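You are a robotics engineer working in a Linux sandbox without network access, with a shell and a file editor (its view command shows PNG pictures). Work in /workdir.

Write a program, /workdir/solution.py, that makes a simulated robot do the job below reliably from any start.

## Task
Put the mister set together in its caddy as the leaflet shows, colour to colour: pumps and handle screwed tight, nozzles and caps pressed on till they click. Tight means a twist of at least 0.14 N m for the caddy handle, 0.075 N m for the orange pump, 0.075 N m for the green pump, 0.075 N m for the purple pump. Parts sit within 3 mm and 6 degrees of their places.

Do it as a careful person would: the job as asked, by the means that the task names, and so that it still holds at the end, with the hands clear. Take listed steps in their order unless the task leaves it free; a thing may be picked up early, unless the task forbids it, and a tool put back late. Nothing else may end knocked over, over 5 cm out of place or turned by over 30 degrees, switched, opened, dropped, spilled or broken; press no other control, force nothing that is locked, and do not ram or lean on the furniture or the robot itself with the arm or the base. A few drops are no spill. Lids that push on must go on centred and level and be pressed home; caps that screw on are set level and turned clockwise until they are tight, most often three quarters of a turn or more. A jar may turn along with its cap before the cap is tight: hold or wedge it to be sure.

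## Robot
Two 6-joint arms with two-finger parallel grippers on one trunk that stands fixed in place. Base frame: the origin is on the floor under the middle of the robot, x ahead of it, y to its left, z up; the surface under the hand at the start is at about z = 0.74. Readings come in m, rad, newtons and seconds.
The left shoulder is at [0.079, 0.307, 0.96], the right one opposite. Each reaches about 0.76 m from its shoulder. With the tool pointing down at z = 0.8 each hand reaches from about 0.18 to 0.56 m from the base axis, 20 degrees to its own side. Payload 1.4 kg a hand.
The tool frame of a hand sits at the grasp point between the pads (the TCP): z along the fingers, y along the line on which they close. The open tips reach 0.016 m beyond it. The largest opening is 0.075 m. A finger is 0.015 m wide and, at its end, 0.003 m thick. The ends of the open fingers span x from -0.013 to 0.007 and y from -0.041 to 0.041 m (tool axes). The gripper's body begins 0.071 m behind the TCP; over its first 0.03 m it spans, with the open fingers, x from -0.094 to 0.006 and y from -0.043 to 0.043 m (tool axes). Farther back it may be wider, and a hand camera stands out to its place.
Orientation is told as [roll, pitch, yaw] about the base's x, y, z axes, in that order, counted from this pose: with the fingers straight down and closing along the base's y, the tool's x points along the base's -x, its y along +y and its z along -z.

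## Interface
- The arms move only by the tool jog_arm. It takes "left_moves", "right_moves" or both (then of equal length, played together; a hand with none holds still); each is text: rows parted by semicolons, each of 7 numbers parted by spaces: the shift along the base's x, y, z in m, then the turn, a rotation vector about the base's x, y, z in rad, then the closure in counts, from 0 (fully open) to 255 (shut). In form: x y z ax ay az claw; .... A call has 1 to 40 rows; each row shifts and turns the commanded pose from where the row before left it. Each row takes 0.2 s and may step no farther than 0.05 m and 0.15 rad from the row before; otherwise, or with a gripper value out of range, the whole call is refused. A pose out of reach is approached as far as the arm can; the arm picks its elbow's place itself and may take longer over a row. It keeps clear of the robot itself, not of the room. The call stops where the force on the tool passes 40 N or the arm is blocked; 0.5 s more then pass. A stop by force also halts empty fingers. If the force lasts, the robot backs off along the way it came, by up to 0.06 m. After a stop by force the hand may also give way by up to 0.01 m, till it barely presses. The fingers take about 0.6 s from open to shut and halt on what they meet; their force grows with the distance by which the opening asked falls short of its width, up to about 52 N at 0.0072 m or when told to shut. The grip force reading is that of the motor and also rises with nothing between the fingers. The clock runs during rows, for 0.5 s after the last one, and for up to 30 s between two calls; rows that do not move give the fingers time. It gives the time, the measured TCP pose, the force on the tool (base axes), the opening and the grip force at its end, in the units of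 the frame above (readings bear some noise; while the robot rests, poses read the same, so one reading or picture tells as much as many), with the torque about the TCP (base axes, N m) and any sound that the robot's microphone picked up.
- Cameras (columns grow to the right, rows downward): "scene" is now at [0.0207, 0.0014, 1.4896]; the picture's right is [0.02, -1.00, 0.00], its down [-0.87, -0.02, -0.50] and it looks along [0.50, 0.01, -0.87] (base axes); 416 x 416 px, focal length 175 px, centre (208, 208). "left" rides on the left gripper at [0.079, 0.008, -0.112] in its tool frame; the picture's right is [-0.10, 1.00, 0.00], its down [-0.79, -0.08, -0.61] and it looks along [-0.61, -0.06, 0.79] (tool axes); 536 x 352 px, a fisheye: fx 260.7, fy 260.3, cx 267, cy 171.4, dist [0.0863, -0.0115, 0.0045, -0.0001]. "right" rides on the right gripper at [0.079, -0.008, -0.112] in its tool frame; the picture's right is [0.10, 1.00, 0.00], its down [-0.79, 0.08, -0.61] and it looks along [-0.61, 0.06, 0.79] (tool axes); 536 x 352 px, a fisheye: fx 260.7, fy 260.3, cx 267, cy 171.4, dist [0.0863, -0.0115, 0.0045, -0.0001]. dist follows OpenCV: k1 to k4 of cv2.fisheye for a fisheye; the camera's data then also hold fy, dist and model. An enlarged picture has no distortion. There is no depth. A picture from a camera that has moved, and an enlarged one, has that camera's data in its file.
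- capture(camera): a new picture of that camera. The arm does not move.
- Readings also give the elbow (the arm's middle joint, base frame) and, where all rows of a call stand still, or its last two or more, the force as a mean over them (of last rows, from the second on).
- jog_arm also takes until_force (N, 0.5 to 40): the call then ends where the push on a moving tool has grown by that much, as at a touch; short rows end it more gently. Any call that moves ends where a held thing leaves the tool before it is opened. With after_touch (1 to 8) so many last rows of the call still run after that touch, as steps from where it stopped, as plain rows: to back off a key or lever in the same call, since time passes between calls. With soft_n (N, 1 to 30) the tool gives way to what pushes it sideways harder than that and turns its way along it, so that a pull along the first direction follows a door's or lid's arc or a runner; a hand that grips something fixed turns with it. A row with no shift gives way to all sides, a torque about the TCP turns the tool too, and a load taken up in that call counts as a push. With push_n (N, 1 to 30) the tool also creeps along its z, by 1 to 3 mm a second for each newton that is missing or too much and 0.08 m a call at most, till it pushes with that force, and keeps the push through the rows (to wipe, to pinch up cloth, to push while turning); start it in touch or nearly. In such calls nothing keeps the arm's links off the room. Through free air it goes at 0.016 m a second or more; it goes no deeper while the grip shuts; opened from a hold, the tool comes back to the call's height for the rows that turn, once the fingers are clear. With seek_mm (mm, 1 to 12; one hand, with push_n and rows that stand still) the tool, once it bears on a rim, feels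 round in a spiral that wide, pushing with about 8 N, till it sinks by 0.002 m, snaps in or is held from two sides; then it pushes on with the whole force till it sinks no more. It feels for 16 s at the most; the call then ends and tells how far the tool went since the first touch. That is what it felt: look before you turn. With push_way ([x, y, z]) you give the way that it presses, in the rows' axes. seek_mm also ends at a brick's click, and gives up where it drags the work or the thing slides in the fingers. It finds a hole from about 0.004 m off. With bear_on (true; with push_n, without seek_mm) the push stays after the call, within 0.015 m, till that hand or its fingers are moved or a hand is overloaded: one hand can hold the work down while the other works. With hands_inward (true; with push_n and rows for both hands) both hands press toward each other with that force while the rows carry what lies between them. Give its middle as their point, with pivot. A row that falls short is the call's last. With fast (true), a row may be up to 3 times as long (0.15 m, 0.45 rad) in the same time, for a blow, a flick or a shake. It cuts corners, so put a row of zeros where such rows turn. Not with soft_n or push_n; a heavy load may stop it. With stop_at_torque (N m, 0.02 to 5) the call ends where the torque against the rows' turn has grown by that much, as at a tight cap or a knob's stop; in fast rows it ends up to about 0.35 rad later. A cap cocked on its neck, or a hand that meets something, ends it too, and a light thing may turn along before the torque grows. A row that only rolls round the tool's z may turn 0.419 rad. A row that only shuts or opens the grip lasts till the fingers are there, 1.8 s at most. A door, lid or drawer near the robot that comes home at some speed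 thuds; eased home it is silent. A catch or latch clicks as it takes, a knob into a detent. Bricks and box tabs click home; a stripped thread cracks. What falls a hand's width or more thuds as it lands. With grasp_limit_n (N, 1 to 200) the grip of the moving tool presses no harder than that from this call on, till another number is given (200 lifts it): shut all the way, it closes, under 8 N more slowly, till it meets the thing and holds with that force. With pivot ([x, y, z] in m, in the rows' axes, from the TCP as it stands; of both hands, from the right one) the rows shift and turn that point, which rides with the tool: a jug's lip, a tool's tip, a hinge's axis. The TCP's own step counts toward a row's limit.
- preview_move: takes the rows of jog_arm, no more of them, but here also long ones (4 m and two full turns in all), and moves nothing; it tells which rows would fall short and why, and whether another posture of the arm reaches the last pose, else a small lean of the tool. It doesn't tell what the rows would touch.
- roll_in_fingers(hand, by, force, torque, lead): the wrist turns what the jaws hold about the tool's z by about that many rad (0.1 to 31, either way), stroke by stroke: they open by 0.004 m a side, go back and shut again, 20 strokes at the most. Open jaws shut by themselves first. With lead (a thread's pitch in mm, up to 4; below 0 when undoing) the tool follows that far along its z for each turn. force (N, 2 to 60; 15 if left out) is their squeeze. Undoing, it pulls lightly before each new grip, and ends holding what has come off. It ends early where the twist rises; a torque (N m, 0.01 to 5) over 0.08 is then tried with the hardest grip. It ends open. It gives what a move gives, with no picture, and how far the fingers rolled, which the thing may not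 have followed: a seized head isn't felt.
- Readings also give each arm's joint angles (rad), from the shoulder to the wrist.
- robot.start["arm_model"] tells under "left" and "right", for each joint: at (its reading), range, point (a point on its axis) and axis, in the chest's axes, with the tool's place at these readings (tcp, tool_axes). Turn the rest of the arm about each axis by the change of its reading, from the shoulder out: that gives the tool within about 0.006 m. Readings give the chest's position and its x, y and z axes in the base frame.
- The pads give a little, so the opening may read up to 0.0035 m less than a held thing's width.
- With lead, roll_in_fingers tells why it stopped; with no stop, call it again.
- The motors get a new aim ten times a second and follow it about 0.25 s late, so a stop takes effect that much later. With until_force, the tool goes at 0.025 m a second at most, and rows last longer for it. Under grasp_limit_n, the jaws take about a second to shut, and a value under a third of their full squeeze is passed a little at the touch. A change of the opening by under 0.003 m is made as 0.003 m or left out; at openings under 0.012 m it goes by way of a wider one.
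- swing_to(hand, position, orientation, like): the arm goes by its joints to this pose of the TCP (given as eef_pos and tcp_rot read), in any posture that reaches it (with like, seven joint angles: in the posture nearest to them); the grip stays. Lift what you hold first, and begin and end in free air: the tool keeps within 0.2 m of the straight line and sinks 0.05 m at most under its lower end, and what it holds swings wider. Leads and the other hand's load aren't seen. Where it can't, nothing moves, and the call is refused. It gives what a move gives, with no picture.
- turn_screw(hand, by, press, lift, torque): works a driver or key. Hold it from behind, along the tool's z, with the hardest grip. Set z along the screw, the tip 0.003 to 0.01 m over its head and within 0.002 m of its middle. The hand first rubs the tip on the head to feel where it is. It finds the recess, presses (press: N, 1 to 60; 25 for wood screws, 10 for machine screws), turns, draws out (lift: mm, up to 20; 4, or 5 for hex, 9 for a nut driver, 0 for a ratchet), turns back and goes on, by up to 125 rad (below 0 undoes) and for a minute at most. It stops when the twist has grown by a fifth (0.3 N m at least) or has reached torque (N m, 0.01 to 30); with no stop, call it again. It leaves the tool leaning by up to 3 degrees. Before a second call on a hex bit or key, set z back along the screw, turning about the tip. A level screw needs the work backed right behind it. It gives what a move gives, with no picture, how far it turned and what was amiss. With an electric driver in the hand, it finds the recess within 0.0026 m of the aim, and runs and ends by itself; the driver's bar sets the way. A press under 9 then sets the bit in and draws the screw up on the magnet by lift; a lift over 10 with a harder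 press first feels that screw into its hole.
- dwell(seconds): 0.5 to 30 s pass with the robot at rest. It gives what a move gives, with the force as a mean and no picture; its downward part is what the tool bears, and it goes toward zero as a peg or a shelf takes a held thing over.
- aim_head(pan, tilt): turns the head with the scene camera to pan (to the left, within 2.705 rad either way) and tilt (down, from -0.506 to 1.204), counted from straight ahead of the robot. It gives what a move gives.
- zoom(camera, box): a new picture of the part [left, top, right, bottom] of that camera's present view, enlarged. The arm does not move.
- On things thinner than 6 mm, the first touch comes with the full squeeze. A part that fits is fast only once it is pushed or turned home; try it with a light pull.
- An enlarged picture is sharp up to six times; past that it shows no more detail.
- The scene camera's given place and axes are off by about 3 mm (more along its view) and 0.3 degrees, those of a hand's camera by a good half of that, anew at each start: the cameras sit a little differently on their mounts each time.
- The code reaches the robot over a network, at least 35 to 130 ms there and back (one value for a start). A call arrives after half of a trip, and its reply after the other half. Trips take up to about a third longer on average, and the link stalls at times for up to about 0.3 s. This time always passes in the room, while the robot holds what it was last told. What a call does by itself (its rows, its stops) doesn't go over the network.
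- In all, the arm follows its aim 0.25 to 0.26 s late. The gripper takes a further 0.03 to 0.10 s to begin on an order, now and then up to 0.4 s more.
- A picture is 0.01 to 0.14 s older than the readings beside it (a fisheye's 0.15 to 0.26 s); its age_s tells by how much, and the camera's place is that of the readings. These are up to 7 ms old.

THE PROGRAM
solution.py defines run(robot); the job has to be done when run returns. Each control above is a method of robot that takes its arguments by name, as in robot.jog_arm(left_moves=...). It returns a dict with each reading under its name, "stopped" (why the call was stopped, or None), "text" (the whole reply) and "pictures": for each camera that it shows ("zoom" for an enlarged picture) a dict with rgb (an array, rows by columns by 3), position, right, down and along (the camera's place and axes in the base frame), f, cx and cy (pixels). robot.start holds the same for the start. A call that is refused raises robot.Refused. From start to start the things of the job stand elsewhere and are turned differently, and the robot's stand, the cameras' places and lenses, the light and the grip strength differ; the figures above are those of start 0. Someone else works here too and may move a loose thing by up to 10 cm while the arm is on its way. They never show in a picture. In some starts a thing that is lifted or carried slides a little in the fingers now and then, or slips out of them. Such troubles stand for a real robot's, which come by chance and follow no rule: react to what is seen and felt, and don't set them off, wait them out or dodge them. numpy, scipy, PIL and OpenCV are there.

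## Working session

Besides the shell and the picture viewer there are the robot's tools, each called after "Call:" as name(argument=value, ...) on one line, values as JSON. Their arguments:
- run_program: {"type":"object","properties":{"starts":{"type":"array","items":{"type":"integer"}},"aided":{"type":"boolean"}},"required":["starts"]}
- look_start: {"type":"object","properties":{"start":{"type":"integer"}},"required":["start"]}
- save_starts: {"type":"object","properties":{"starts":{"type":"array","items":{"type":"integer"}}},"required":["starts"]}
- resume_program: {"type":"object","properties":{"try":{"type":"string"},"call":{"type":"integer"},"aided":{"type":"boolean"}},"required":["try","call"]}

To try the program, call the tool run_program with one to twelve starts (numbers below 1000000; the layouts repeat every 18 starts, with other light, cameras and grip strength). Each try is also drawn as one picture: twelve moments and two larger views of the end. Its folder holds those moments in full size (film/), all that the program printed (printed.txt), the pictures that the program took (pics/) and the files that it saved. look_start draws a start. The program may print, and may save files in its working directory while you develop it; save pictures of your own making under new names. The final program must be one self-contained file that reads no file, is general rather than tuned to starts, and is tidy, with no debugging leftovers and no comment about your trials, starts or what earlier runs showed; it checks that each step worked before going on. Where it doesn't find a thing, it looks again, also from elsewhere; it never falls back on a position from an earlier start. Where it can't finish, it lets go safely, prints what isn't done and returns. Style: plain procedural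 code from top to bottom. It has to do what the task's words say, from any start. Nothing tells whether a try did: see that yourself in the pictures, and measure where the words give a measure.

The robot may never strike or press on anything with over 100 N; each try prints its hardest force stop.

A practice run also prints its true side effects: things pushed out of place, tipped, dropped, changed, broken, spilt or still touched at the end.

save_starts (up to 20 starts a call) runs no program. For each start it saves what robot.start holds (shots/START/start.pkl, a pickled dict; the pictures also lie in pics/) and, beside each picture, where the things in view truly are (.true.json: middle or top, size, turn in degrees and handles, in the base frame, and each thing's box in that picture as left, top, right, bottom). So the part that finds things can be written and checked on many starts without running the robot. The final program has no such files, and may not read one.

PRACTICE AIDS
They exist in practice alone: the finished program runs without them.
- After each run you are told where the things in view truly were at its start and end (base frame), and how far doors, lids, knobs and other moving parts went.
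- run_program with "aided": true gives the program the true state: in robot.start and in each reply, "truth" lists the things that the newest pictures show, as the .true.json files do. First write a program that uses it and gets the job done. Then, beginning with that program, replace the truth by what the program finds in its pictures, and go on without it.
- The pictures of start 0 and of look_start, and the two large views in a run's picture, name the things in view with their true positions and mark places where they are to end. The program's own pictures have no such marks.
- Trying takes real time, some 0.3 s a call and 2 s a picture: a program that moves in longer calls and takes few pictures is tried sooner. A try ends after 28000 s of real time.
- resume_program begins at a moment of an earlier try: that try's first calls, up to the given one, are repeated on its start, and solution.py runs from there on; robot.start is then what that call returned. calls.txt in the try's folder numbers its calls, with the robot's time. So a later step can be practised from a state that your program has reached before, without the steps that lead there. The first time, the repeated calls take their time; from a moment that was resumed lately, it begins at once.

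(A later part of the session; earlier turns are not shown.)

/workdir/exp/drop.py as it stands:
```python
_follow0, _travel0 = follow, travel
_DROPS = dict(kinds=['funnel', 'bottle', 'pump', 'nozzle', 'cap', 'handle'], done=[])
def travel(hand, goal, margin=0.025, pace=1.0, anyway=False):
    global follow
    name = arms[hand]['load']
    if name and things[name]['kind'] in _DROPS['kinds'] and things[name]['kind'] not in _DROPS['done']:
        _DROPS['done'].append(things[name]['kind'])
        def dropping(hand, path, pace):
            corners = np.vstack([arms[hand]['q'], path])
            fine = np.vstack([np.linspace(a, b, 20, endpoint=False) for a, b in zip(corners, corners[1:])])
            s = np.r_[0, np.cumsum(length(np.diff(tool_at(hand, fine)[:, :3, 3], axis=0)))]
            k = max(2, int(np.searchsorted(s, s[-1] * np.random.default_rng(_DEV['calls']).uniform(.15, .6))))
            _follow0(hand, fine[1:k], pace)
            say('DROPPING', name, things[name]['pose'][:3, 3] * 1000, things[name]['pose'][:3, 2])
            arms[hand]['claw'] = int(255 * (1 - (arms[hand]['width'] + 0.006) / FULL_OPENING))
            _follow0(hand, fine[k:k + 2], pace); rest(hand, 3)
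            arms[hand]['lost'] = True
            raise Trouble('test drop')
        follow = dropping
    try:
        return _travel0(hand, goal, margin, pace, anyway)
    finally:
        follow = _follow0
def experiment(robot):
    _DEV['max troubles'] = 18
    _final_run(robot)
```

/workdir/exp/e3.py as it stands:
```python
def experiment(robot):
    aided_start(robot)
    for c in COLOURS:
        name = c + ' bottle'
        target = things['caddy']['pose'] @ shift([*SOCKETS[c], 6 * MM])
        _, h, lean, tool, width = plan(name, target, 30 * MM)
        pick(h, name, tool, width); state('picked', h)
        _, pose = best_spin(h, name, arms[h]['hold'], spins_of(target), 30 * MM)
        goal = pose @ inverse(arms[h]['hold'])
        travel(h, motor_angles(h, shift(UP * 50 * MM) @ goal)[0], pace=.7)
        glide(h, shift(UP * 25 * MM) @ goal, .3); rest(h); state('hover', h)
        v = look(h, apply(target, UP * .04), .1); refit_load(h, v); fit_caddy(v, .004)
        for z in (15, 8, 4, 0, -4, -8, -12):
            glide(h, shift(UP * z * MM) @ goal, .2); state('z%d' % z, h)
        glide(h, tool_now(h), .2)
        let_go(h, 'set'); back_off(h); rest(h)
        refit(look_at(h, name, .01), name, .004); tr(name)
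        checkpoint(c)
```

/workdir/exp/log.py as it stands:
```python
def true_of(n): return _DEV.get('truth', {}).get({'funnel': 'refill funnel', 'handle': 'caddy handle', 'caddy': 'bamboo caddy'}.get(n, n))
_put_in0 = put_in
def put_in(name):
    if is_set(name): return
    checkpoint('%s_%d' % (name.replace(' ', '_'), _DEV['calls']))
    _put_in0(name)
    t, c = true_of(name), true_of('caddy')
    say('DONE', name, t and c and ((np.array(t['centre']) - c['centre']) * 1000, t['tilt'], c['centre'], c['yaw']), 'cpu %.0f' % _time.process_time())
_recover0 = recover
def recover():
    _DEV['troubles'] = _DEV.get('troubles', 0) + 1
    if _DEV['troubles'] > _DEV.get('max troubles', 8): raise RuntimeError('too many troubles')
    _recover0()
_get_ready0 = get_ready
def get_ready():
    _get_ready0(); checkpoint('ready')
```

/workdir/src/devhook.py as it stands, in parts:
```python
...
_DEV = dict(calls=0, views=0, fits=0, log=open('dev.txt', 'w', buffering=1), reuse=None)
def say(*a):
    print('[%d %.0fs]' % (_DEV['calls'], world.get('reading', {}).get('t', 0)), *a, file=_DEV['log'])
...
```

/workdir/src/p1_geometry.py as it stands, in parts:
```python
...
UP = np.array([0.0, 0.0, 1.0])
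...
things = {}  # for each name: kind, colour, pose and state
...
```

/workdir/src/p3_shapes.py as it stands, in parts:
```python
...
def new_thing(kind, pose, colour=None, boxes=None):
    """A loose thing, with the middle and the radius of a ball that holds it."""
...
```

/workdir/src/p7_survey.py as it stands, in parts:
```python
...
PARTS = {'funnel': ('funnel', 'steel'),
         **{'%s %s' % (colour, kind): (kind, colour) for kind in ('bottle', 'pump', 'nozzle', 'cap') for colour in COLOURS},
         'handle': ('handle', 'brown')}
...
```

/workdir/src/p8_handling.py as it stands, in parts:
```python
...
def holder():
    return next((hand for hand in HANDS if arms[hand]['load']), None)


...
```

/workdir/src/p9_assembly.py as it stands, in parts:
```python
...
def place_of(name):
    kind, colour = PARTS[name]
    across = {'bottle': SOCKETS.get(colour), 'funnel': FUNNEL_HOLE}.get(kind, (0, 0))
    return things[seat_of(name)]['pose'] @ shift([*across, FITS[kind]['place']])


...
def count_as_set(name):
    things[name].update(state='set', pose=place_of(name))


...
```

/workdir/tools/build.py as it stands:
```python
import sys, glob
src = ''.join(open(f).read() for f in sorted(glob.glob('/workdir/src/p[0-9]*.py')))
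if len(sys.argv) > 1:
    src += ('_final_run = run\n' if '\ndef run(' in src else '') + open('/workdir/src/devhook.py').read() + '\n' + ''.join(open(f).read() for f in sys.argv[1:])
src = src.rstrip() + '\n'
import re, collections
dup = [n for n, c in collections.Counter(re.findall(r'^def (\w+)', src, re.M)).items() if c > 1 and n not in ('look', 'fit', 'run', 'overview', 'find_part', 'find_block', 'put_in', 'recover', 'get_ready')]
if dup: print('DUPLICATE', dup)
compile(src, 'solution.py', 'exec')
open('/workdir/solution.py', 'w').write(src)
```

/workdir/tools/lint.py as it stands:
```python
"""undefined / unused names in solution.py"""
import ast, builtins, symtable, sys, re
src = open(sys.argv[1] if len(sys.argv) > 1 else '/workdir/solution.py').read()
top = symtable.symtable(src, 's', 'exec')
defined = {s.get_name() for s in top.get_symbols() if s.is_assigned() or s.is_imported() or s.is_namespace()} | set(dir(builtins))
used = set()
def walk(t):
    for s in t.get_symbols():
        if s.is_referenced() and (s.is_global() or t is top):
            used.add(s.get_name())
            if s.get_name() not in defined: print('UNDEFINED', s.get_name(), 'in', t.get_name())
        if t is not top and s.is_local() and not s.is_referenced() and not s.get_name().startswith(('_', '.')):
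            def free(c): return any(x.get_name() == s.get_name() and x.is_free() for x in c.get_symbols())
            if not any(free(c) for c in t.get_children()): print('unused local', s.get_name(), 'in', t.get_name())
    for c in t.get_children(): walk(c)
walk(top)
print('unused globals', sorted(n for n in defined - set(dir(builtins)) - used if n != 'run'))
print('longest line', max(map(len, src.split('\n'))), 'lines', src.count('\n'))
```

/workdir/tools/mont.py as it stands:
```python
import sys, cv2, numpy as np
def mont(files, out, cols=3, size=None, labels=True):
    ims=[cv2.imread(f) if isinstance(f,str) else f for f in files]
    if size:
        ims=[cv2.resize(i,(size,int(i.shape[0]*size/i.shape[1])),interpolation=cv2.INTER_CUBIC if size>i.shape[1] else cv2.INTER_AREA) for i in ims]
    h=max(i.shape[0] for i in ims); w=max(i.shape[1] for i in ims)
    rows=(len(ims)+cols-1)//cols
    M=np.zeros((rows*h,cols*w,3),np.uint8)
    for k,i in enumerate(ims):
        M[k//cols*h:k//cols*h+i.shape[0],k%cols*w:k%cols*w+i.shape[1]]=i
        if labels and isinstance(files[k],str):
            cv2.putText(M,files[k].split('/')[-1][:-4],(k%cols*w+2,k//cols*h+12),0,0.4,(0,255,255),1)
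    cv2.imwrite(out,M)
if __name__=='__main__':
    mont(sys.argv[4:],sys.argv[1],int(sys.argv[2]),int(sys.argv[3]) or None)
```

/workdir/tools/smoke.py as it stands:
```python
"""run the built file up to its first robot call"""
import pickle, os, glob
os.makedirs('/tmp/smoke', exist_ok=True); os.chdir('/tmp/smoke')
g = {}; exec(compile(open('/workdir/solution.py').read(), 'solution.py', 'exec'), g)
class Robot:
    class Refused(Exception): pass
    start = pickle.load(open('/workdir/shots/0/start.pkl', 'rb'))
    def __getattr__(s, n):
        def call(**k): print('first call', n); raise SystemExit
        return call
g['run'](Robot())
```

```bash
cd /workdir && python3 - <<'EOF'
s=open('exp/drop.py').read()
s=s.replace("kinds=['funnel', 'bottle', 'pump', 'nozzle', 'cap', 'handle']","kinds=['funnel', 'nozzle', 'cap', 'handle']")
s=s.replace("things[name]['kind'] not in _DROPS['done']","name not in _DROPS['done'] and not things[name].get('aside')").replace("_DROPS['done'].append(things[name]['kind'])","_DROPS['done'].append(name)")
s=s.replace("def experiment(robot):\n    _DEV['max troubles'] = 18","""_put_in1, _COUNT = put_in, {}
def put_in(name):
    _COUNT[name] = _COUNT.get(name, 0) + 1
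    if _COUNT[name] > 5 and PARTS[name][0] in ('funnel', 'nozzle', 'cap') and not holder():
        say('GIVING UP', name); print('GIVING UP', name)
        if name in things: things['lost ' + name] = things[name]
        things[name] = new_thing(PARTS[name][0], place_of(name), PARTS[name][1]); count_as_set(name)
    _put_in1(name)
def experiment(robot):
    _DEV['max troubles'] = 30""")
open('exp/drop.py','w').write(s)
EOF
python3 tools/build.py exp/log.py exp/drop.py && python3 tools/lint.py | grep -v "unused local"; OMP_NUM_THREADS=1 python3 tools/smoke.py
```

```text
DUPLICATE ['travel']
unused globals ['restore']
longest line 224 lines 2563
first call jog_arm
```

Call:
run_program(starts=[126,129,132,135,138,141], aided=true)

```text
start 126: the program ran to its end; ended at 3323 s after 1798 calls; force stops 0; side effects: nozzle purple on the floor; picture: runs/049_start126/film.png
truly, at the start (base frame, m): bamboo caddy middle [0.485, -0.008, 0.76], turned -175.0 degrees; orange bottle middle [0.542, 0.135, 0.782], turned 167.0 degrees; green bottle middle [0.446, 0.251, 0.782], turned 158.0 degrees; purple bottle middle [0.431, 0.403, 0.782], turned -9.0 degrees; refill funnel middle [0.461, -0.332, 0.813], turned -158.0 degrees; caddy handle middle [0.313, 0.251, 0.812], turned -164.0 degrees; orange pump middle [0.52, -0.453, 0.753], turned -14.0 degrees; orange nozzle middle [0.391, -0.151, 0.747], turned -151.0 degrees; orange cap middle [0.365, 0.131, 0.754], turned -11.0 degrees; green pump middle [0.373, -0.296, 0.752], turned -130.0 degrees; green nozzle middle [0.346, 0.044, 0.747], turned 33.0 degrees; green cap middle [0.353, 0.189, 0.754], turned -174.0 degrees; purple pump middle [0.563, -0.38, 0.753], turned -179.0 degrees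; purple nozzle middle [0.534, -0.159, 0.747], turned 21.0 degrees; purple cap middle [0.288, 0.333, 0.754], turned 92.0 degrees; pump holder middle [0.451, -0.307, 0.775], turned -68.0 degrees
truly, at the end (base frame, m): bamboo caddy middle [0.485, -0.007, 0.76], turned -174.0 degrees; orange bottle middle [0.52, 0.037, 0.791], turned 160.0 degrees; green bottle middle [0.527, -0.041, 0.791], turned 158.0 degrees; purple bottle middle [0.45, -0.049, 0.791], turned -56.0 degrees; refill funnel middle [0.442, 0.027, 0.77], turned -88.0 degrees; caddy handle middle [0.485, -0.007, 0.841], turned -166.0 degrees; orange pump middle [0.52, 0.037, 0.81], turned -124.0 degrees; orange nozzle middle [0.476, -0.057, 0.774], turned -135.0 degrees; orange cap middle [0.397, 0.118, 0.754], turned -10.0 degrees; green pump middle [0.527, -0.041, 0.81], turned 173.0 degrees; green nozzle middle [0.444, 0.025, 0.781], turned -25.0 degrees; green cap middle [0.527, -0.041, 0.852], turned 142.0 degrees; purple pump middle [0.45, -0.049, 0.81], turned -126.0 degrees; purple nozzle middle [0.279, -0.007, 0.007], turned 94.0 degrees; purple cap middle [0.45, -0.049, 0.852], turned -79.0 degrees; pink mailer right front ear middle [0.319, 0.685, 0.741], turned to -0.0 degrees (shut 90.0, open 0.0)
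truly, parts that move: pink mailer right front ear turns from 90 (shut) to 0 (open) degrees: -0 at the start, -0 to -0 on the way, -0 at the end
Trouble: test drop
Trouble: the right arm stopped: stopped in row 5 (right hand): the held thing left the tool; the commanded pose is now the measured one
Trouble: test drop
Trouble: test drop
Trouble: test drop
Trouble: the green nozzle is not to be seen
Trouble: neither hand can get the orange nozzle to its place
Trouble: the seat of the purple nozzle is not where it was
Trouble: the seat of the purple nozzle is not where it was
Trouble: the right arm stopped: stopped in row 11 (right hand): the held thing left the tool; the commanded pose is now the measured one
Trouble: the green nozzle does not show which way it points
Trouble: neither hand can get the orange nozzle to its place
Trouble: the green nozzle does not show which way it points
Trouble: neither hand can get the orange nozzle to its place
Trouble: the green nozzle is not to be seen
Trouble: neither hand can get the orange nozzle to its place
Trouble: the purple nozzle is not to be seen
GIVING UP green nozzle
GIVING UP orange nozzle
GIVING UP purple nozzle
Trouble: test drop
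Trouble: test drop
Trouble: test drop
Trouble: the fingers have missed the green cap
Trouble: the orange cap keeps moving
Trouble: the purple cap keeps moving
Trouble: the orange cap keeps moving
Trouble: the orange cap keeps moving
Trouble: the orange cap keeps moving
GIVING UP orange cap
Trouble: test drop
The mister set is together.

start 129: the program ran to its end; ended at 2914 s after 1607 calls; force stops 0; side effects: none; picture: runs/049_start129/film.png
truly, at the start (base frame, m): bamboo caddy middle [0.487, 0.127, 0.76], turned 5.0 degrees; orange bottle middle [0.364, 0.498, 0.782], turned 76.0 degrees; green bottle middle [0.328, 0.414, 0.782], turned -35.0 degrees; purple bottle middle [0.349, 0.238, 0.782], turned -6.0 degrees; refill funnel middle [0.516, -0.18, 0.813], turned -178.0 degrees; caddy handle middle [0.44, 0.383, 0.812], turned -163.0 degrees; orange pump middle [0.395, -0.269, 0.753], turned 145.0 degrees; orange nozzle middle [0.636, -0.159, 0.747], turned 1.0 degrees; orange cap middle [0.386, 0.326, 0.754], turned -66.0 degrees; green pump middle [0.591, -0.096, 0.752], turned -112.0 degrees; green nozzle middle [0.433, -0.026, 0.747], turned -72.0 degrees; green cap middle [0.601, 0.278, 0.754], turned 10.0 degrees; purple pump middle [0.467, -0.205, 0.761], turned 74.0 degrees; purple nozzle middle [0.367, -0.157, 0.747], turned -180.0 degrees; purple cap middle [0.338, 0.1, 0.754], turned 32.0 degrees; pump holder middle [0.515, -0.154, 0.775], turned -88.0 degrees
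truly, at the end (base frame, m): bamboo caddy middle [0.487, 0.129, 0.76], turned 7.0 degrees; orange bottle middle [0.452, 0.086, 0.791], turned 26.0 degrees; green bottle middle [0.443, 0.163, 0.791], turned -65.0 degrees; purple bottle middle [0.521, 0.172, 0.791], turned -4.0 degrees; refill funnel middle [0.524, -0.068, 0.76], turned 109.0 degrees; caddy handle middle [0.487, 0.129, 0.841], turned -172.0 degrees; orange pump middle [0.452, 0.086, 0.81], turned -122.0 degrees; orange nozzle middle [0.369, -0.134, 0.747], turned 162.0 degrees; orange cap middle [0.452, 0.086, 0.852], turned -55.0 degrees; green pump middle [0.443, 0.163, 0.81], turned -141.0 degrees; green nozzle middle [0.443, 0.163, 0.852], turned -29.0 degrees; green cap middle [0.443, 0.163, 0.852], turned -177.0 degrees; purple pump middle [0.521, 0.172, 0.81], turned 143.0 degrees; purple nozzle middle [0.521, 0.172, 0.852], turned 146.0 degrees; purple cap middle [0.521, 0.172, 0.852], turned 34.0 degrees
Trouble: test drop
Trouble: neither hand can get the funnel to its place
Trouble: the green pump is not in the hand as it should be
Trouble: the green pump is not where it was
Trouble: neither hand can get the funnel to its place
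Trouble: neither hand can get the funnel to its place
GIVING UP funnel
Trouble: test drop
Trouble: test drop
Trouble: test drop
Trouble: the seat of the purple nozzle is not where it was
Trouble: neither hand can get the orange nozzle to its place
Trouble: neither hand can get the orange nozzle to its place
Trouble: neither hand can get the orange nozzle to its place
Trouble: neither hand can get the orange nozzle to its place
GIVING UP orange nozzle
Trouble: test drop
Trouble: test drop
Trouble: test drop
Trouble: test drop
The mister set is together.

start 132: the program ran to its end; ended at 1877 s after 1094 calls; force stops 0; side effects: none; picture: runs/049_start132/film.png
truly, at the start (base frame, m): bamboo caddy middle [0.497, -0.07, 0.76], turned -87.0 degrees; orange bottle middle [0.638, 0.021, 0.782], turned -166.0 degrees; green bottle middle [0.535, 0.078, 0.782], turned 159.0 degrees; purple bottle middle [0.65, 0.264, 0.782], turned -139.0 degrees; refill funnel middle [0.603, -0.309, 0.813], turned 176.0 degrees; caddy handle middle [0.561, 0.307, 0.812], turned 169.0 degrees; orange pump middle [0.451, -0.255, 0.753], turned 67.0 degrees; orange nozzle middle [0.38, -0.33, 0.747], turned 32.0 degrees; orange cap middle [0.358, 0.2, 0.754], turned 65.0 degrees; green pump middle [0.484, -0.407, 0.753], turned 20.0 degrees; green nozzle middle [0.37, -0.075, 0.747], turned -168.0 degrees; green cap middle [0.377, 0.131, 0.754], turned -118.0 degrees; purple pump middle [0.401, -0.203, 0.753], turned -47.0 degrees; purple nozzle middle [0.465, -0.437, 0.747], turned -18.0 degrees; purple cap middle [0.377, 0.072, 0.754], turned -50.0 degrees; soap box middle [0.465, 0.435, 0.748], turned -84.0 degrees
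truly, at the end (base frame, m): bamboo caddy middle [0.497, -0.069, 0.76], turned -87.0 degrees; orange bottle middle [0.456, -0.032, 0.791], turned -179.0 degrees; green bottle middle [0.534, -0.028, 0.791], turned -93.0 degrees; purple bottle middle [0.371, -0.188, 0.758], turned 139.0 degrees; refill funnel middle [0.462, -0.11, 0.77], turned -30.0 degrees; caddy handle middle [0.561, 0.307, 0.812], turned 169.0 degrees; orange pump middle [0.456, -0.032, 0.81], turned -23.0 degrees; orange nozzle middle [0.374, -0.147, 0.747], turned 58.0 degrees; orange cap middle [0.358, 0.2, 0.754], turned 65.0 degrees; green pump middle [0.534, -0.028, 0.81], turned -56.0 degrees; green nozzle middle [0.427, -0.054, 0.774], turned -173.0 degrees; green cap middle [0.377, 0.131, 0.754], turned -118.0 degrees; purple pump middle [0.359, -0.202, 0.758], turned 139.0 degrees; purple nozzle middle [0.387, -0.308, 0.747], turned -89.0 degrees; purple cap middle [0.377, 0.072, 0.754], turned -50.0 degrees; pink mailer right front ear middle [0.369, 0.635, 0.741], turned to -0.0 degrees (shut 90.0, open 0.0)
truly, parts that move: pink mailer right front ear turns from 90 (shut) to 0 (open) degrees: -0 at the start, -0 to -0 on the way, -0 at the end
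Trouble: test drop
Trouble: the funnel is not where it was
Trouble: the funnel is not in the hand as it should be
Trouble: the funnel is not where it was
Trouble: the fingers have missed the orange pump
Trouble: test drop
Trouble: test drop
Trouble: test drop
Trouble: the seat of the purple nozzle is not where it was
Trouble: the seat of the purple nozzle is not where it was
Trouble: the seat of the purple nozzle is not where it was
Trouble: the seat of the purple nozzle is not where it was
Trouble: the seat of the purple nozzle is not where it was
Trouble: the seat of the purple nozzle is not where it was
Not done: orange nozzle, green nozzle, purple nozzle, orange cap, green cap, purple cap, handle

start 135: the program ran to its end; ended at 3910 s after 2007 calls; force stops 0; side effects: cap purple on the floor; picture: runs/049_start135/film.png
truly, at the start (base frame, m): bamboo caddy middle [0.478, 0.082, 0.76], turned -100.0 degrees; orange bottle middle [0.442, 0.268, 0.782], turned 140.0 degrees; green bottle middle [0.307, 0.146, 0.782], turned -69.0 degrees; purple bottle middle [0.291, 0.266, 0.782], turned 150.0 degrees; refill funnel middle [0.459, -0.25, 0.813], turned 173.0 degrees; caddy handle middle [0.256, 0.407, 0.812], turned -143.0 degrees; orange pump middle [0.265, -0.321, 0.753], turned -112.0 degrees; orange nozzle middle [0.267, -0.151, 0.747], turned -79.0 degrees; orange cap middle [0.646, 0.238, 0.754], turned -176.0 degrees; green pump middle [0.421, -0.342, 0.753], turned 107.0 degrees; green nozzle middle [0.356, -0.226, 0.747], turned 130.0 degrees; green cap middle [0.358, -0.1, 0.754], turned -3.0 degrees; purple pump middle [0.338, -0.236, 0.753], turned -81.0 degrees; purple nozzle middle [0.3, -0.072, 0.747], turned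 -33.0 degrees; purple cap middle [0.334, 0.384, 0.754], turned 39.0 degrees; soap box middle [0.365, 0.535, 0.748], turned -84.0 degrees
truly, at the end (base frame, m): bamboo caddy middle [0.481, 0.084, 0.76], turned -98.0 degrees; orange bottle middle [0.448, 0.128, 0.791], turned 129.0 degrees; green bottle middle [0.525, 0.117, 0.791], turned -54.0 degrees; purple bottle middle [0.514, 0.039, 0.791], turned 72.0 degrees; refill funnel middle [0.483, -0.045, 0.76], turned 159.0 degrees; caddy handle middle [0.481, 0.084, 0.841], turned -153.0 degrees; orange pump middle [0.448, 0.128, 0.81], turned -174.0 degrees; orange nozzle middle [0.513, 0.149, 0.774], turned 121.0 degrees; orange cap middle [0.448, 0.128, 0.852], turned 148.0 degrees; green pump middle [0.525, 0.117, 0.81], turned -132.0 degrees; green nozzle middle [0.525, 0.117, 0.853], turned 165.0 degrees; green cap middle [0.396, -0.081, 0.754], turned 6.0 degrees; purple pump middle [0.514, 0.039, 0.81], turned -139.0 degrees; purple nozzle middle [0.514, 0.039, 0.853], turned 86.0 degrees; purple cap middle [-0.344, 0.335, 0.013], turned -71.0 degrees; pink mailer right front ear middle [0.269, 0.735, 0.741], turned to -0.0 degrees (shut 90.0, open 0.0)
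truly, parts that move: pink mailer right front ear turns from 90 (shut) to 0 (open) degrees: -0 at the start, -0 to -0 on the way, -0 at the end
Trouble: test drop
Trouble: the funnel is not where it was
Trouble: the funnel is not where it was
Trouble: the funnel is not where it was
Trouble: the funnel is not where it was
GIVING UP funnel
Trouble: the right arm stopped: stopped in row 8 (right hand): the held thing left the tool; the commanded pose is now the measured one
Trouble: test drop
Trouble: test drop
Trouble: test drop
Trouble: the purple nozzle does not get to its place
Trouble: the orange nozzle is not where it was
Trouble: the seat of the purple nozzle does not show
Trouble: the seat of the orange nozzle is not where it was
Trouble: the left arm stopped: stopped in row 38 (left hand): the held thing left the tool; the commanded pose is now the measured one
Trouble: the seat of the orange nozzle does not show
GIVING UP orange nozzle
Trouble: test drop
Trouble: test drop
Trouble: test drop
Trouble: the green cap keeps moving
Trouble: the purple cap is not to be seen
Trouble: the green cap keeps moving
Trouble: the purple cap is not to be seen
Trouble: the green cap keeps moving
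Trouble: the purple cap is not to be seen
Trouble: the green cap keeps moving
Trouble: the purple cap is not to be seen
GIVING UP green cap
GIVING UP purple cap
Trouble: test drop
The mister set is together.

start 138: the program ran to its end; ended at 3221 s after 1741 calls; force stops 0; side effects: none; picture: runs/049_start138/film.png
truly, at the start (base frame, m): bamboo caddy middle [0.465, 0.11, 0.76], turned -88.0 degrees; orange bottle middle [0.406, 0.298, 0.782], turned 81.0 degrees; green bottle middle [0.473, 0.259, 0.782], turned 139.0 degrees; purple bottle middle [0.508, 0.351, 0.782], turned -157.0 degrees; refill funnel middle [0.563, -0.258, 0.813], turned -177.0 degrees; caddy handle middle [0.575, 0.304, 0.812], turned -144.0 degrees; orange pump middle [0.447, -0.166, 0.755], turned 12.0 degrees; orange nozzle middle [0.391, -0.112, 0.747], turned -34.0 degrees; orange cap middle [0.342, 0.267, 0.754], turned 69.0 degrees; green pump middle [0.448, -0.343, 0.753], turned -1.0 degrees; green nozzle middle [0.439, -0.144, 0.747], turned -125.0 degrees; green cap middle [0.494, -0.037, 0.754], turned -56.0 degrees; purple pump middle [0.603, -0.182, 0.761], turned -109.0 degrees; purple nozzle middle [0.658, -0.039, 0.747], turned -18.0 degrees; purple cap middle [0.624, 0.126, 0.754], turned 110.0 degrees; soap box middle [0.465, 0.535, 0.748], turned -84.0 degrees
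truly, at the end (base frame, m): bamboo caddy middle [0.465, 0.113, 0.76], turned -85.0 degrees; orange bottle middle [0.422, 0.148, 0.791], turned 73.0 degrees; green bottle middle [0.5, 0.155, 0.791], turned 148.0 degrees; purple bottle middle [0.506, 0.077, 0.791], turned 132.0 degrees; refill funnel middle [0.429, 0.071, 0.77], turned 14.0 degrees; caddy handle middle [0.465, 0.113, 0.841], turned -135.0 degrees; orange pump middle [0.422, 0.148, 0.81], turned -124.0 degrees; orange nozzle middle [0.422, 0.148, 0.853], turned 120.0 degrees; orange cap middle [0.422, 0.148, 0.852], turned -141.0 degrees; green pump middle [0.5, 0.155, 0.81], turned -132.0 degrees; green nozzle middle [0.5, 0.155, 0.852], turned 111.0 degrees; green cap middle [0.5, 0.155, 0.852], turned -68.0 degrees; purple pump middle [0.506, 0.077, 0.81], turned -104.0 degrees; purple nozzle middle [0.506, 0.077, 0.852], turned 47.0 degrees; purple cap middle [0.506, 0.077, 0.852], turned 155.0 degrees; pink mailer right front ear middle [0.369, 0.735, 0.741], turned to -0.0 degrees (shut 90.0, open 0.0)
truly, parts that move: pink mailer right front ear turns from 90 (shut) to 0 (open) degrees: -0 at the start, -0 to -0 on the way, -0 at the end
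Trouble: test drop
Trouble: neither hand can get the funnel to its place
Trouble: test drop
Trouble: test drop
Trouble: test drop
Trouble: the seat of the purple nozzle does not show
Trouble: test drop
Trouble: test drop
Trouble: test drop
Trouble: the green cap is not where it was
Trouble: the right arm stopped: stopped in row 14 (right hand): the held thing left the tool; the commanded pose is now the measured one
Trouble: test drop
The mister set is together.

start 141: the program ran to its end; ended at 882 s after 619 calls; force stops 0; side effects: none; picture: runs/049_start141/film.png
truly, at the start (base frame, m): bamboo caddy middle [0.543, -0.009, 0.76], turned 15.0 degrees; orange bottle middle [0.341, 0.37, 0.782], turned -180.0 degrees; green bottle middle [0.621, 0.269, 0.782], turned -129.0 degrees; purple bottle middle [0.343, 0.266, 0.782], turned 3.0 degrees; refill funnel middle [0.482, -0.311, 0.813], turned 174.0 degrees; caddy handle middle [0.426, 0.344, 0.812], turned 177.0 degrees; orange pump middle [0.527, -0.36, 0.753], turned -137.0 degrees; orange nozzle middle [0.638, -0.179, 0.747], turned -40.0 degrees; orange cap middle [0.289, -0.071, 0.754], turned -70.0 degrees; green pump middle [0.333, -0.171, 0.753], turned 27.0 degrees; green nozzle middle [0.312, -0.132, 0.747], turned 4.0 degrees; green cap middle [0.339, -0.051, 0.754], turned -155.0 degrees; purple pump middle [0.562, -0.153, 0.753], turned 30.0 degrees; purple nozzle middle [0.329, -0.364, 0.747], turned -33.0 degrees; purple cap middle [0.415, 0.061, 0.754], turned 56.0 degrees; soap box middle [0.415, 0.485, 0.748], turned -84.0 degrees
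truly, at the end (base frame, m): bamboo caddy middle [0.543, -0.009, 0.76], turned 15.0 degrees; orange bottle middle [0.341, 0.37, 0.782], turned -180.0 degrees; green bottle middle [0.496, 0.018, 0.791], turned -162.0 degrees; purple bottle middle [0.571, 0.039, 0.791], turned 8.0 degrees; refill funnel middle [0.494, -0.288, 0.831], turned 177.0 degrees; caddy handle middle [0.426, 0.344, 0.812], turned 177.0 degrees; orange pump middle [0.527, -0.36, 0.753], turned -137.0 degrees; orange nozzle middle [0.638, -0.179, 0.747], turned -40.0 degrees; orange cap middle [0.289, -0.071, 0.754], turned -70.0 degrees; green pump middle [0.333, -0.171, 0.753], turned 27.0 degrees; green nozzle middle [0.312, -0.132, 0.747], turned 4.0 degrees; green cap middle [0.339, -0.051, 0.754], turned -155.0 degrees; purple pump middle [0.562, -0.153, 0.753], turned 30.0 degrees; purple nozzle middle [0.329, -0.364, 0.747], turned -33.0 degrees; purple cap middle [0.415, 0.061, 0.754], turned 56.0 degrees; pink mailer right front ear middle [0.319, 0.685, 0.741], turned to -0.0 degrees (shut 90.0, open 0.0)
truly, parts that move: pink mailer right front ear turns from 90 (shut) to 0 (open) degrees: -0 at the start, -0 to -0 on the way, -0 at the end
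Trouble: test drop
Trouble: the funnel is not where it seemed to be
Trouble: the funnel is not where it seemed to be
Trouble: the funnel is not where it seemed to be
Trouble: the funnel is not where it seemed to be
GIVING UP funnel
Trouble: the orange bottle is not to be seen
Trouble: the orange bottle is not to be seen
Trouble: the orange bottle is not to be seen
Trouble: the orange bottle is not to be seen
Trouble: the orange bottle is not to be seen
Trouble: the orange bottle is not to be seen
Trouble: the orange bottle is not to be seen
Not done: orange bottle, orange pump, green pump, purple pump, orange nozzle, green nozzle, purple nozzle, orange cap, green cap, purple cap, handle
```

```bash
cd /workdir
for s in 126 135 138; do echo == $s; grep -B7 "ROBOT.*left the tool" runs/049_start$s/dev.txt | grep -v "fit v\|plunge" | cut -c1-150; done; echo == 141; grep -n "orange bottle\|hunt" runs/049_start141/dev.txt | cut -c1-140 | head -20
```

```text
== 126
[123 203s] CHECKPOINT funnel_123 call 123
[127 220s]    try v25 funnel 0.69
[127 220s]   found funnel 0.69 [ 491.44 -121.1   741.18] [ 0. -0.  1.]
[127 220s]  plan funnel right lean -20 span 36 roll 0.00 open 56 grasp 0.4 total 1.3
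[132 230s]    reach miss [-0.25 -1.46 -0.15]
[133 232s]    reach miss [-0.73 -1.1  -0.54]
[135 234s]   ROBOT jog_arm ['stopped in row 5 (right hand): the held thing left the tool; the commanded pose is now the measured one']
--
[928 1660s]    try v144 green nozzle 0.56
[928 1660s] CHECKPOINT purple_nozzle_928 call 928
[928 1660s]  put: cost 16.8 [332.89  99.22 748.06] [-0.09 -1.    0.  ]
[933 1685s]   ROBOT jog_arm ['stopped in row 11 (right hand): the held thing left the tool; the commanded pose is now the measured one']
== 135
[585 1066s]  put: cost 5.9 seat [-0. -0.  1.]
[586 1066s]   ROBOT jog_arm ['heard: thud', 'stopped in row 8 (right hand): the held thing left the tool; the commanded pose is now the measured one']
--
[1230 2386s]   block leaflet 0.79
[1230 2386s] CHECKPOINT orange_nozzle_1230 call 1230
[1230 2386s]  put: cost 7.0 seat [ 0. -0.  1.]
[1231 2386s]   ROBOT jog_arm ['heard: thud', 'stopped in row 38 (left hand): the held thing left the tool; the commanded pose is now the measured one'
== 138
[1300 2364s]    way up [ 0.33 -0.94 -0.01]
[1300 2364s]  plan purple cap right lean -60 span 27 roll 0.00 open 47 grasp 1.4 total 5.8
[1306 2380s]    reach miss [-0.51 -1.26 -0.73]
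[1307 2382s]    reach miss [-0.93 -0.7  -1.08]
[1311 2386s]  put: cost 4.7 seat [-0.  0.  1.]
[1312 2386s]   ROBOT jog_arm ['stopped in row 14 (right hand): the held thing left the tool; the commanded pose is now the measured one']
== 141
240:[292 458s] TROUBLE the orange bottle is not to be seen ['attempt', 'put_in', 'put_in', 'put_in']
294:[345 529s]    try v60 orange bottle 0.31
296:[365 564s] TROUBLE the orange bottle is not to be seen ['attempt', 'put_in', 'put_in', 'put_in']
327:[393 590s]    try v68 orange bottle 0.40
329:[413 627s] TROUBLE the orange bottle is not to be seen ['attempt', 'put_in', 'put_in', 'put_in']
361:[441 652s]    try v76 orange bottle 0.30
362:[461 687s] TROUBLE the orange bottle is not to be seen ['attempt', 'put_in', 'put_in', 'put_in']
392:[509 750s] TROUBLE the orange bottle is not to be seen ['attempt', 'put_in', 'put_in', 'put_in']
424:[537 775s]    try v92 orange bottle 0.35
425:[557 813s] TROUBLE the orange bottle is not to be seen ['attempt', 'put_in', 'put_in', 'put_in']
455:[605 873s] TROUBLE the orange bottle is not to be seen ['attempt', 'put_in', 'put_in', 'put_in']
```

```bash
cd /workdir && grep -n "found\|block\|try v.*bottle" runs/049_start141/dev.txt | head -40 | cut -c1-110 | grep -v "fit v"; sed -n 205,240p runs/049_start141/dev.txt | grep -v "plunge" | cut -c1-110 | tail -22; python3 tools/mont.py tmp/m.png 2 800 runs/049_start141/v/001.jpg runs/049_start141/v/058.jpg
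```

```text
1:[12 7s]   block caddy 1.00
2:[12 7s]   block rack 0.90
3:[12 7s]   block leaflet 0.98
5:[12 7s]   found funnel 0.84 [ 476.62 -312.5   793.32] [-0.  0.  1.]
6:[12 7s]    try v1 green bottle 0.97
7:[12 7s]   found green bottle 0.97 [618.9  265.27 739.99] [ 0. -0.  1.]
8:[12 7s]    try v1 purple bottle 0.90
9:[12 7s]   found purple bottle 0.90 [342.22 264.23 740.04] [ 0. -0.  1.]
13:[12 7s]   found green pump 0.92 [ 369.34 -153.96  752.1 ] [-0.9  -0.44  0.02]
15:[12 7s]   found purple pump 1.00 [ 535.45 -118.04  754.21] [ 0.5  -0.87 -0.01]
17:[12 7s]   found orange cap 0.97 [286.13 -72.98 739.94] [ 0. -0.  1.]
19:[12 7s]   found green cap 1.00 [336.44 -53.15 739.93] [0. 0. 1.]
21:[12 7s]   found purple cap 0.97 [413.15  58.4  739.91] [0. 0. 1.]
23:[12 7s]   found orange nozzle 1.00 [ 632.94 -182.03  739.99] [-0. -0.  1.]
25:[12 7s]   found green nozzle 1.00 [ 308.46 -134.04  739.99] [-0. -0.  1.]
27:[12 7s]   found purple nozzle 1.00 [ 323.95 -365.27  740.01] [-0. -0.  1.]
48:[90 162s]   block caddy 1.00
50:[90 162s]   block rack 0.97
52:[90 162s]   block leaflet 0.95
65:[110 199s]   found orange pump 0.91 [ 494.3  -390.34  755.76] [ 0.72  0.69 -0.02]
80:[151 249s]   block caddy 1.00
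82:[151 249s]   block rack 0.97
84:[151 249s]   block leaflet 0.95
96:[151 249s]   found funnel 0.92 [ 590.26 -341.95  740.81] [-0.82  0.42  0.39]
101:[169 276s]   block caddy 1.00
103:[169 276s]   block rack 0.98
105:[169 276s]   block leaflet 0.94
117:[169 276s]   found funnel 0.84 [ 590.44 -341.66  740.78] [-0.82  0.41  0.4 ]
123:[187 303s]   block caddy 1.00
125:[187 303s]   block rack 0.97
127:[187 303s]   block leaflet 0.93
139:[187 303s]   found funnel 0.85 [ 589.85 -343.87  741.28] [-0.81  0.45  0.38]
145:[205 330s]   block caddy 1.00
147:[205 330s]   block rack 0.97
149:[205 330s]   block leaflet 0.96
161:[205 330s]   found funnel 0.92 [ 590.43 -341.77  740.87] [-0.82  0.41  0.39]
166:[223 356s]   block caddy 1.00
168:[223 356s]   block rack 0.98
170:[223 356s]   block leaflet 0.94
182:[223 356s]   found funnel 0.90 [ 586.56 -342.    745.72] [-0.81  0.45  0.37]
[257 406s]   fit v45 l bottle 0.90 n88 [ 0.  -0.1 -0.6] [ 0.3 -0.1 -0. ]
[257 406s]   fit v45 l bottle 0.57 n125 [-0.2 -0.3  1.6] [-0.3  0.2 -0. ]
[257 406s]   inspect purple bottle off [ 0.01 -0.1  -0.61] tilt 0.3 share 0.90
[257 406s] DONE purple bottle (array([28., 48., 31.]), 0, [0.543, -0.009, 0.76], 15.0) cpu 93
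[257 406s] CHECKPOINT orange_bottle_257 call 257
[268 413s]   fit v46 s caddy 1.00 n147 [-0.4  0.1  0. ] [0. 0. 0.]
[268 413s]   block caddy 1.00
[268 413s]   fit v46 s rack 0.97 n137 [0. 0. 0.] [0. 0. 0.]
[268 413s]   block rack 0.97
[268 413s]   fit v46 s leaflet 0.96 n85 [-0.  -0.1 -0. ] [0. 0. 0.]
[268 413s]   block leaflet 0.96
[268 413s]   fit v46 s bottle 0.92 n63 [ 0.   0.2 -0.1] [-0.   0.1  0. ]
[268 413s]   fit v46 s pump 0.90 n58 [ 0.6 -0.2  0.5] [ 0.  -1.2 -0.4]
[268 413s]   fit v46 s pump 0.95 n59 [ 0.1  0.2 -0.1] [-0.   1.3  0.6]
[268 413s]   fit v46 s nozzle 1.00 n28 [-0.2  0.1 -0. ] [ 0. -0. -0.]
[268 413s]   fit v46 s nozzle 1.00 n28 [-0.1  0.   0. ] [-0.  0.  0.]
[268 413s]   fit v46 s nozzle 1.00 n28 [-0.  0. -0.] [-0.  0. -0.]
[268 413s]   fit v46 s cap 0.94 n31 [-0.   0.1 -0.1] [ 0.  0. -0.]
[268 413s]   fit v46 s cap 0.97 n31 [ 0.  -0.  -0.1] [0. 0. 0.]
[268 413s]   fit v46 s cap 1.00 n30 [ 0.  -0.1 -0.1] [ 0. -0.  0.]
[268 413s]    try v46 handle 0.38
[292 458s] TROUBLE the orange bottle is not to be seen ['attempt', 'put_in', 'put_in', 'put_in']
```

View /workdir/tmp/m.png

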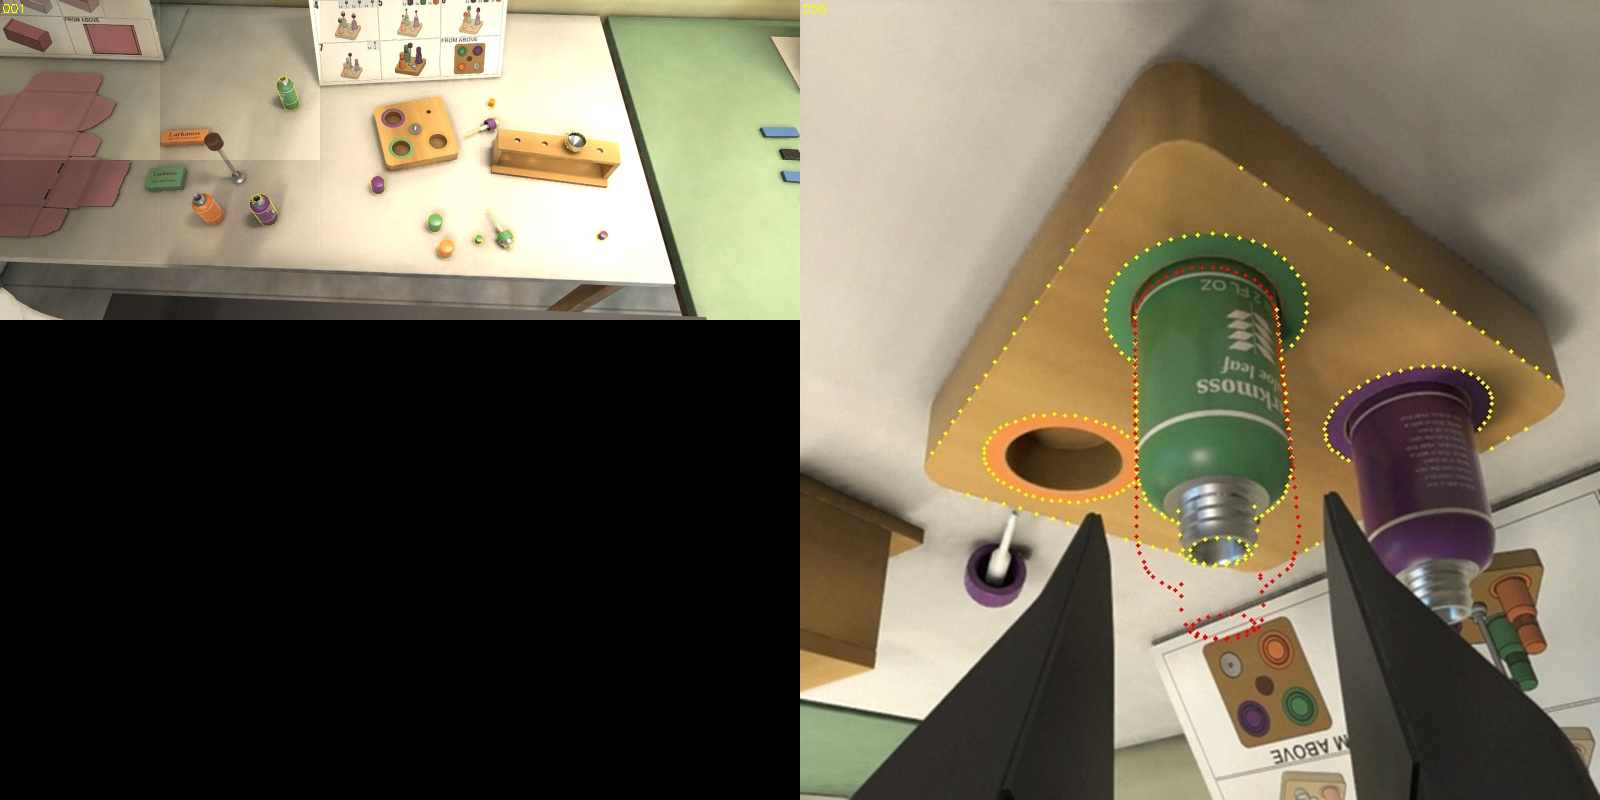

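```bash
cd /workdir && cat tmp/e3.py; OMP_NUM_THREADS=1 python3 tmp/e3.py tmp/m.png 049_start141 049_start126 049_start129 049_start132 049_start135 049_start138
```

```text
# table outline + scene detection on the first overviews
import sys; sys.path.insert(0,'/workdir/tools')
from lib import *
ims=[]
for run in sys.argv[2:]:
    world.clear()
    v=load_view(run.split('runs/')[1]+'/v/001.pkl'); truth=pickle.load(open('/workdir/'+run+'/cp_end.pkl','rb'))
    world['top']=find_table(v); things.clear(); find_blocks(v)
    found=[]
    import lib
    find_parts(v, missing())
    T=pickle.load(open('/workdir/'+run+'/v/020.pkl','rb'))['truth'] if 1 else {}
    bad=[]
    for n in PARTS:
        t=T.get({'funnel': 'refill funnel', 'handle': 'caddy handle'}.get(n,n))
        if n not in things: bad.append(n+' missing')
        elif t and length((middle_of(things[n])-t['centre'])[:2])>.018: bad.append(n+' off %.0f'%(length((middle_of(things[n])-t['centre'])[:2])*1000))
    m=-outside(world['top'],np.array([t['centre'] for n,t in T.items() if any(k in n for k in ('bottle','pump','nozzle','cap','handle','funnel'))])).max()
    print(run[-6:],'least margin %.0f'%(m*1000),bad,flush=True)
    im=v['rgb'][...,::-1].copy(); P=np.c_[world['top'][:,0],np.full(len(world['top']),world['table'])]
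    cv2.polylines(im,[project(v,P).astype(np.int32)],True,(0,0,255),5)
    ims.append(cv2.resize(im,(400,200)))
while len(ims)%3: ims.append(0*ims[0])
cv2.imwrite(sys.argv[1],np.vstack([np.hstack(ims[i:i+3]) for i in range(0,len(ims),3)]))Traceback (most recent call last):
  File "/workdir/tmp/e3.py", line 7, in <module>
    v=load_view(run.split('runs/')[1]+'/v/001.pkl'); truth=pickle.load(open('/workdir/'+run+'/cp_end.pkl','rb'))
                ~~~~~~~~~~~~~~~~~~^^^
IndexError: list index out of range
```

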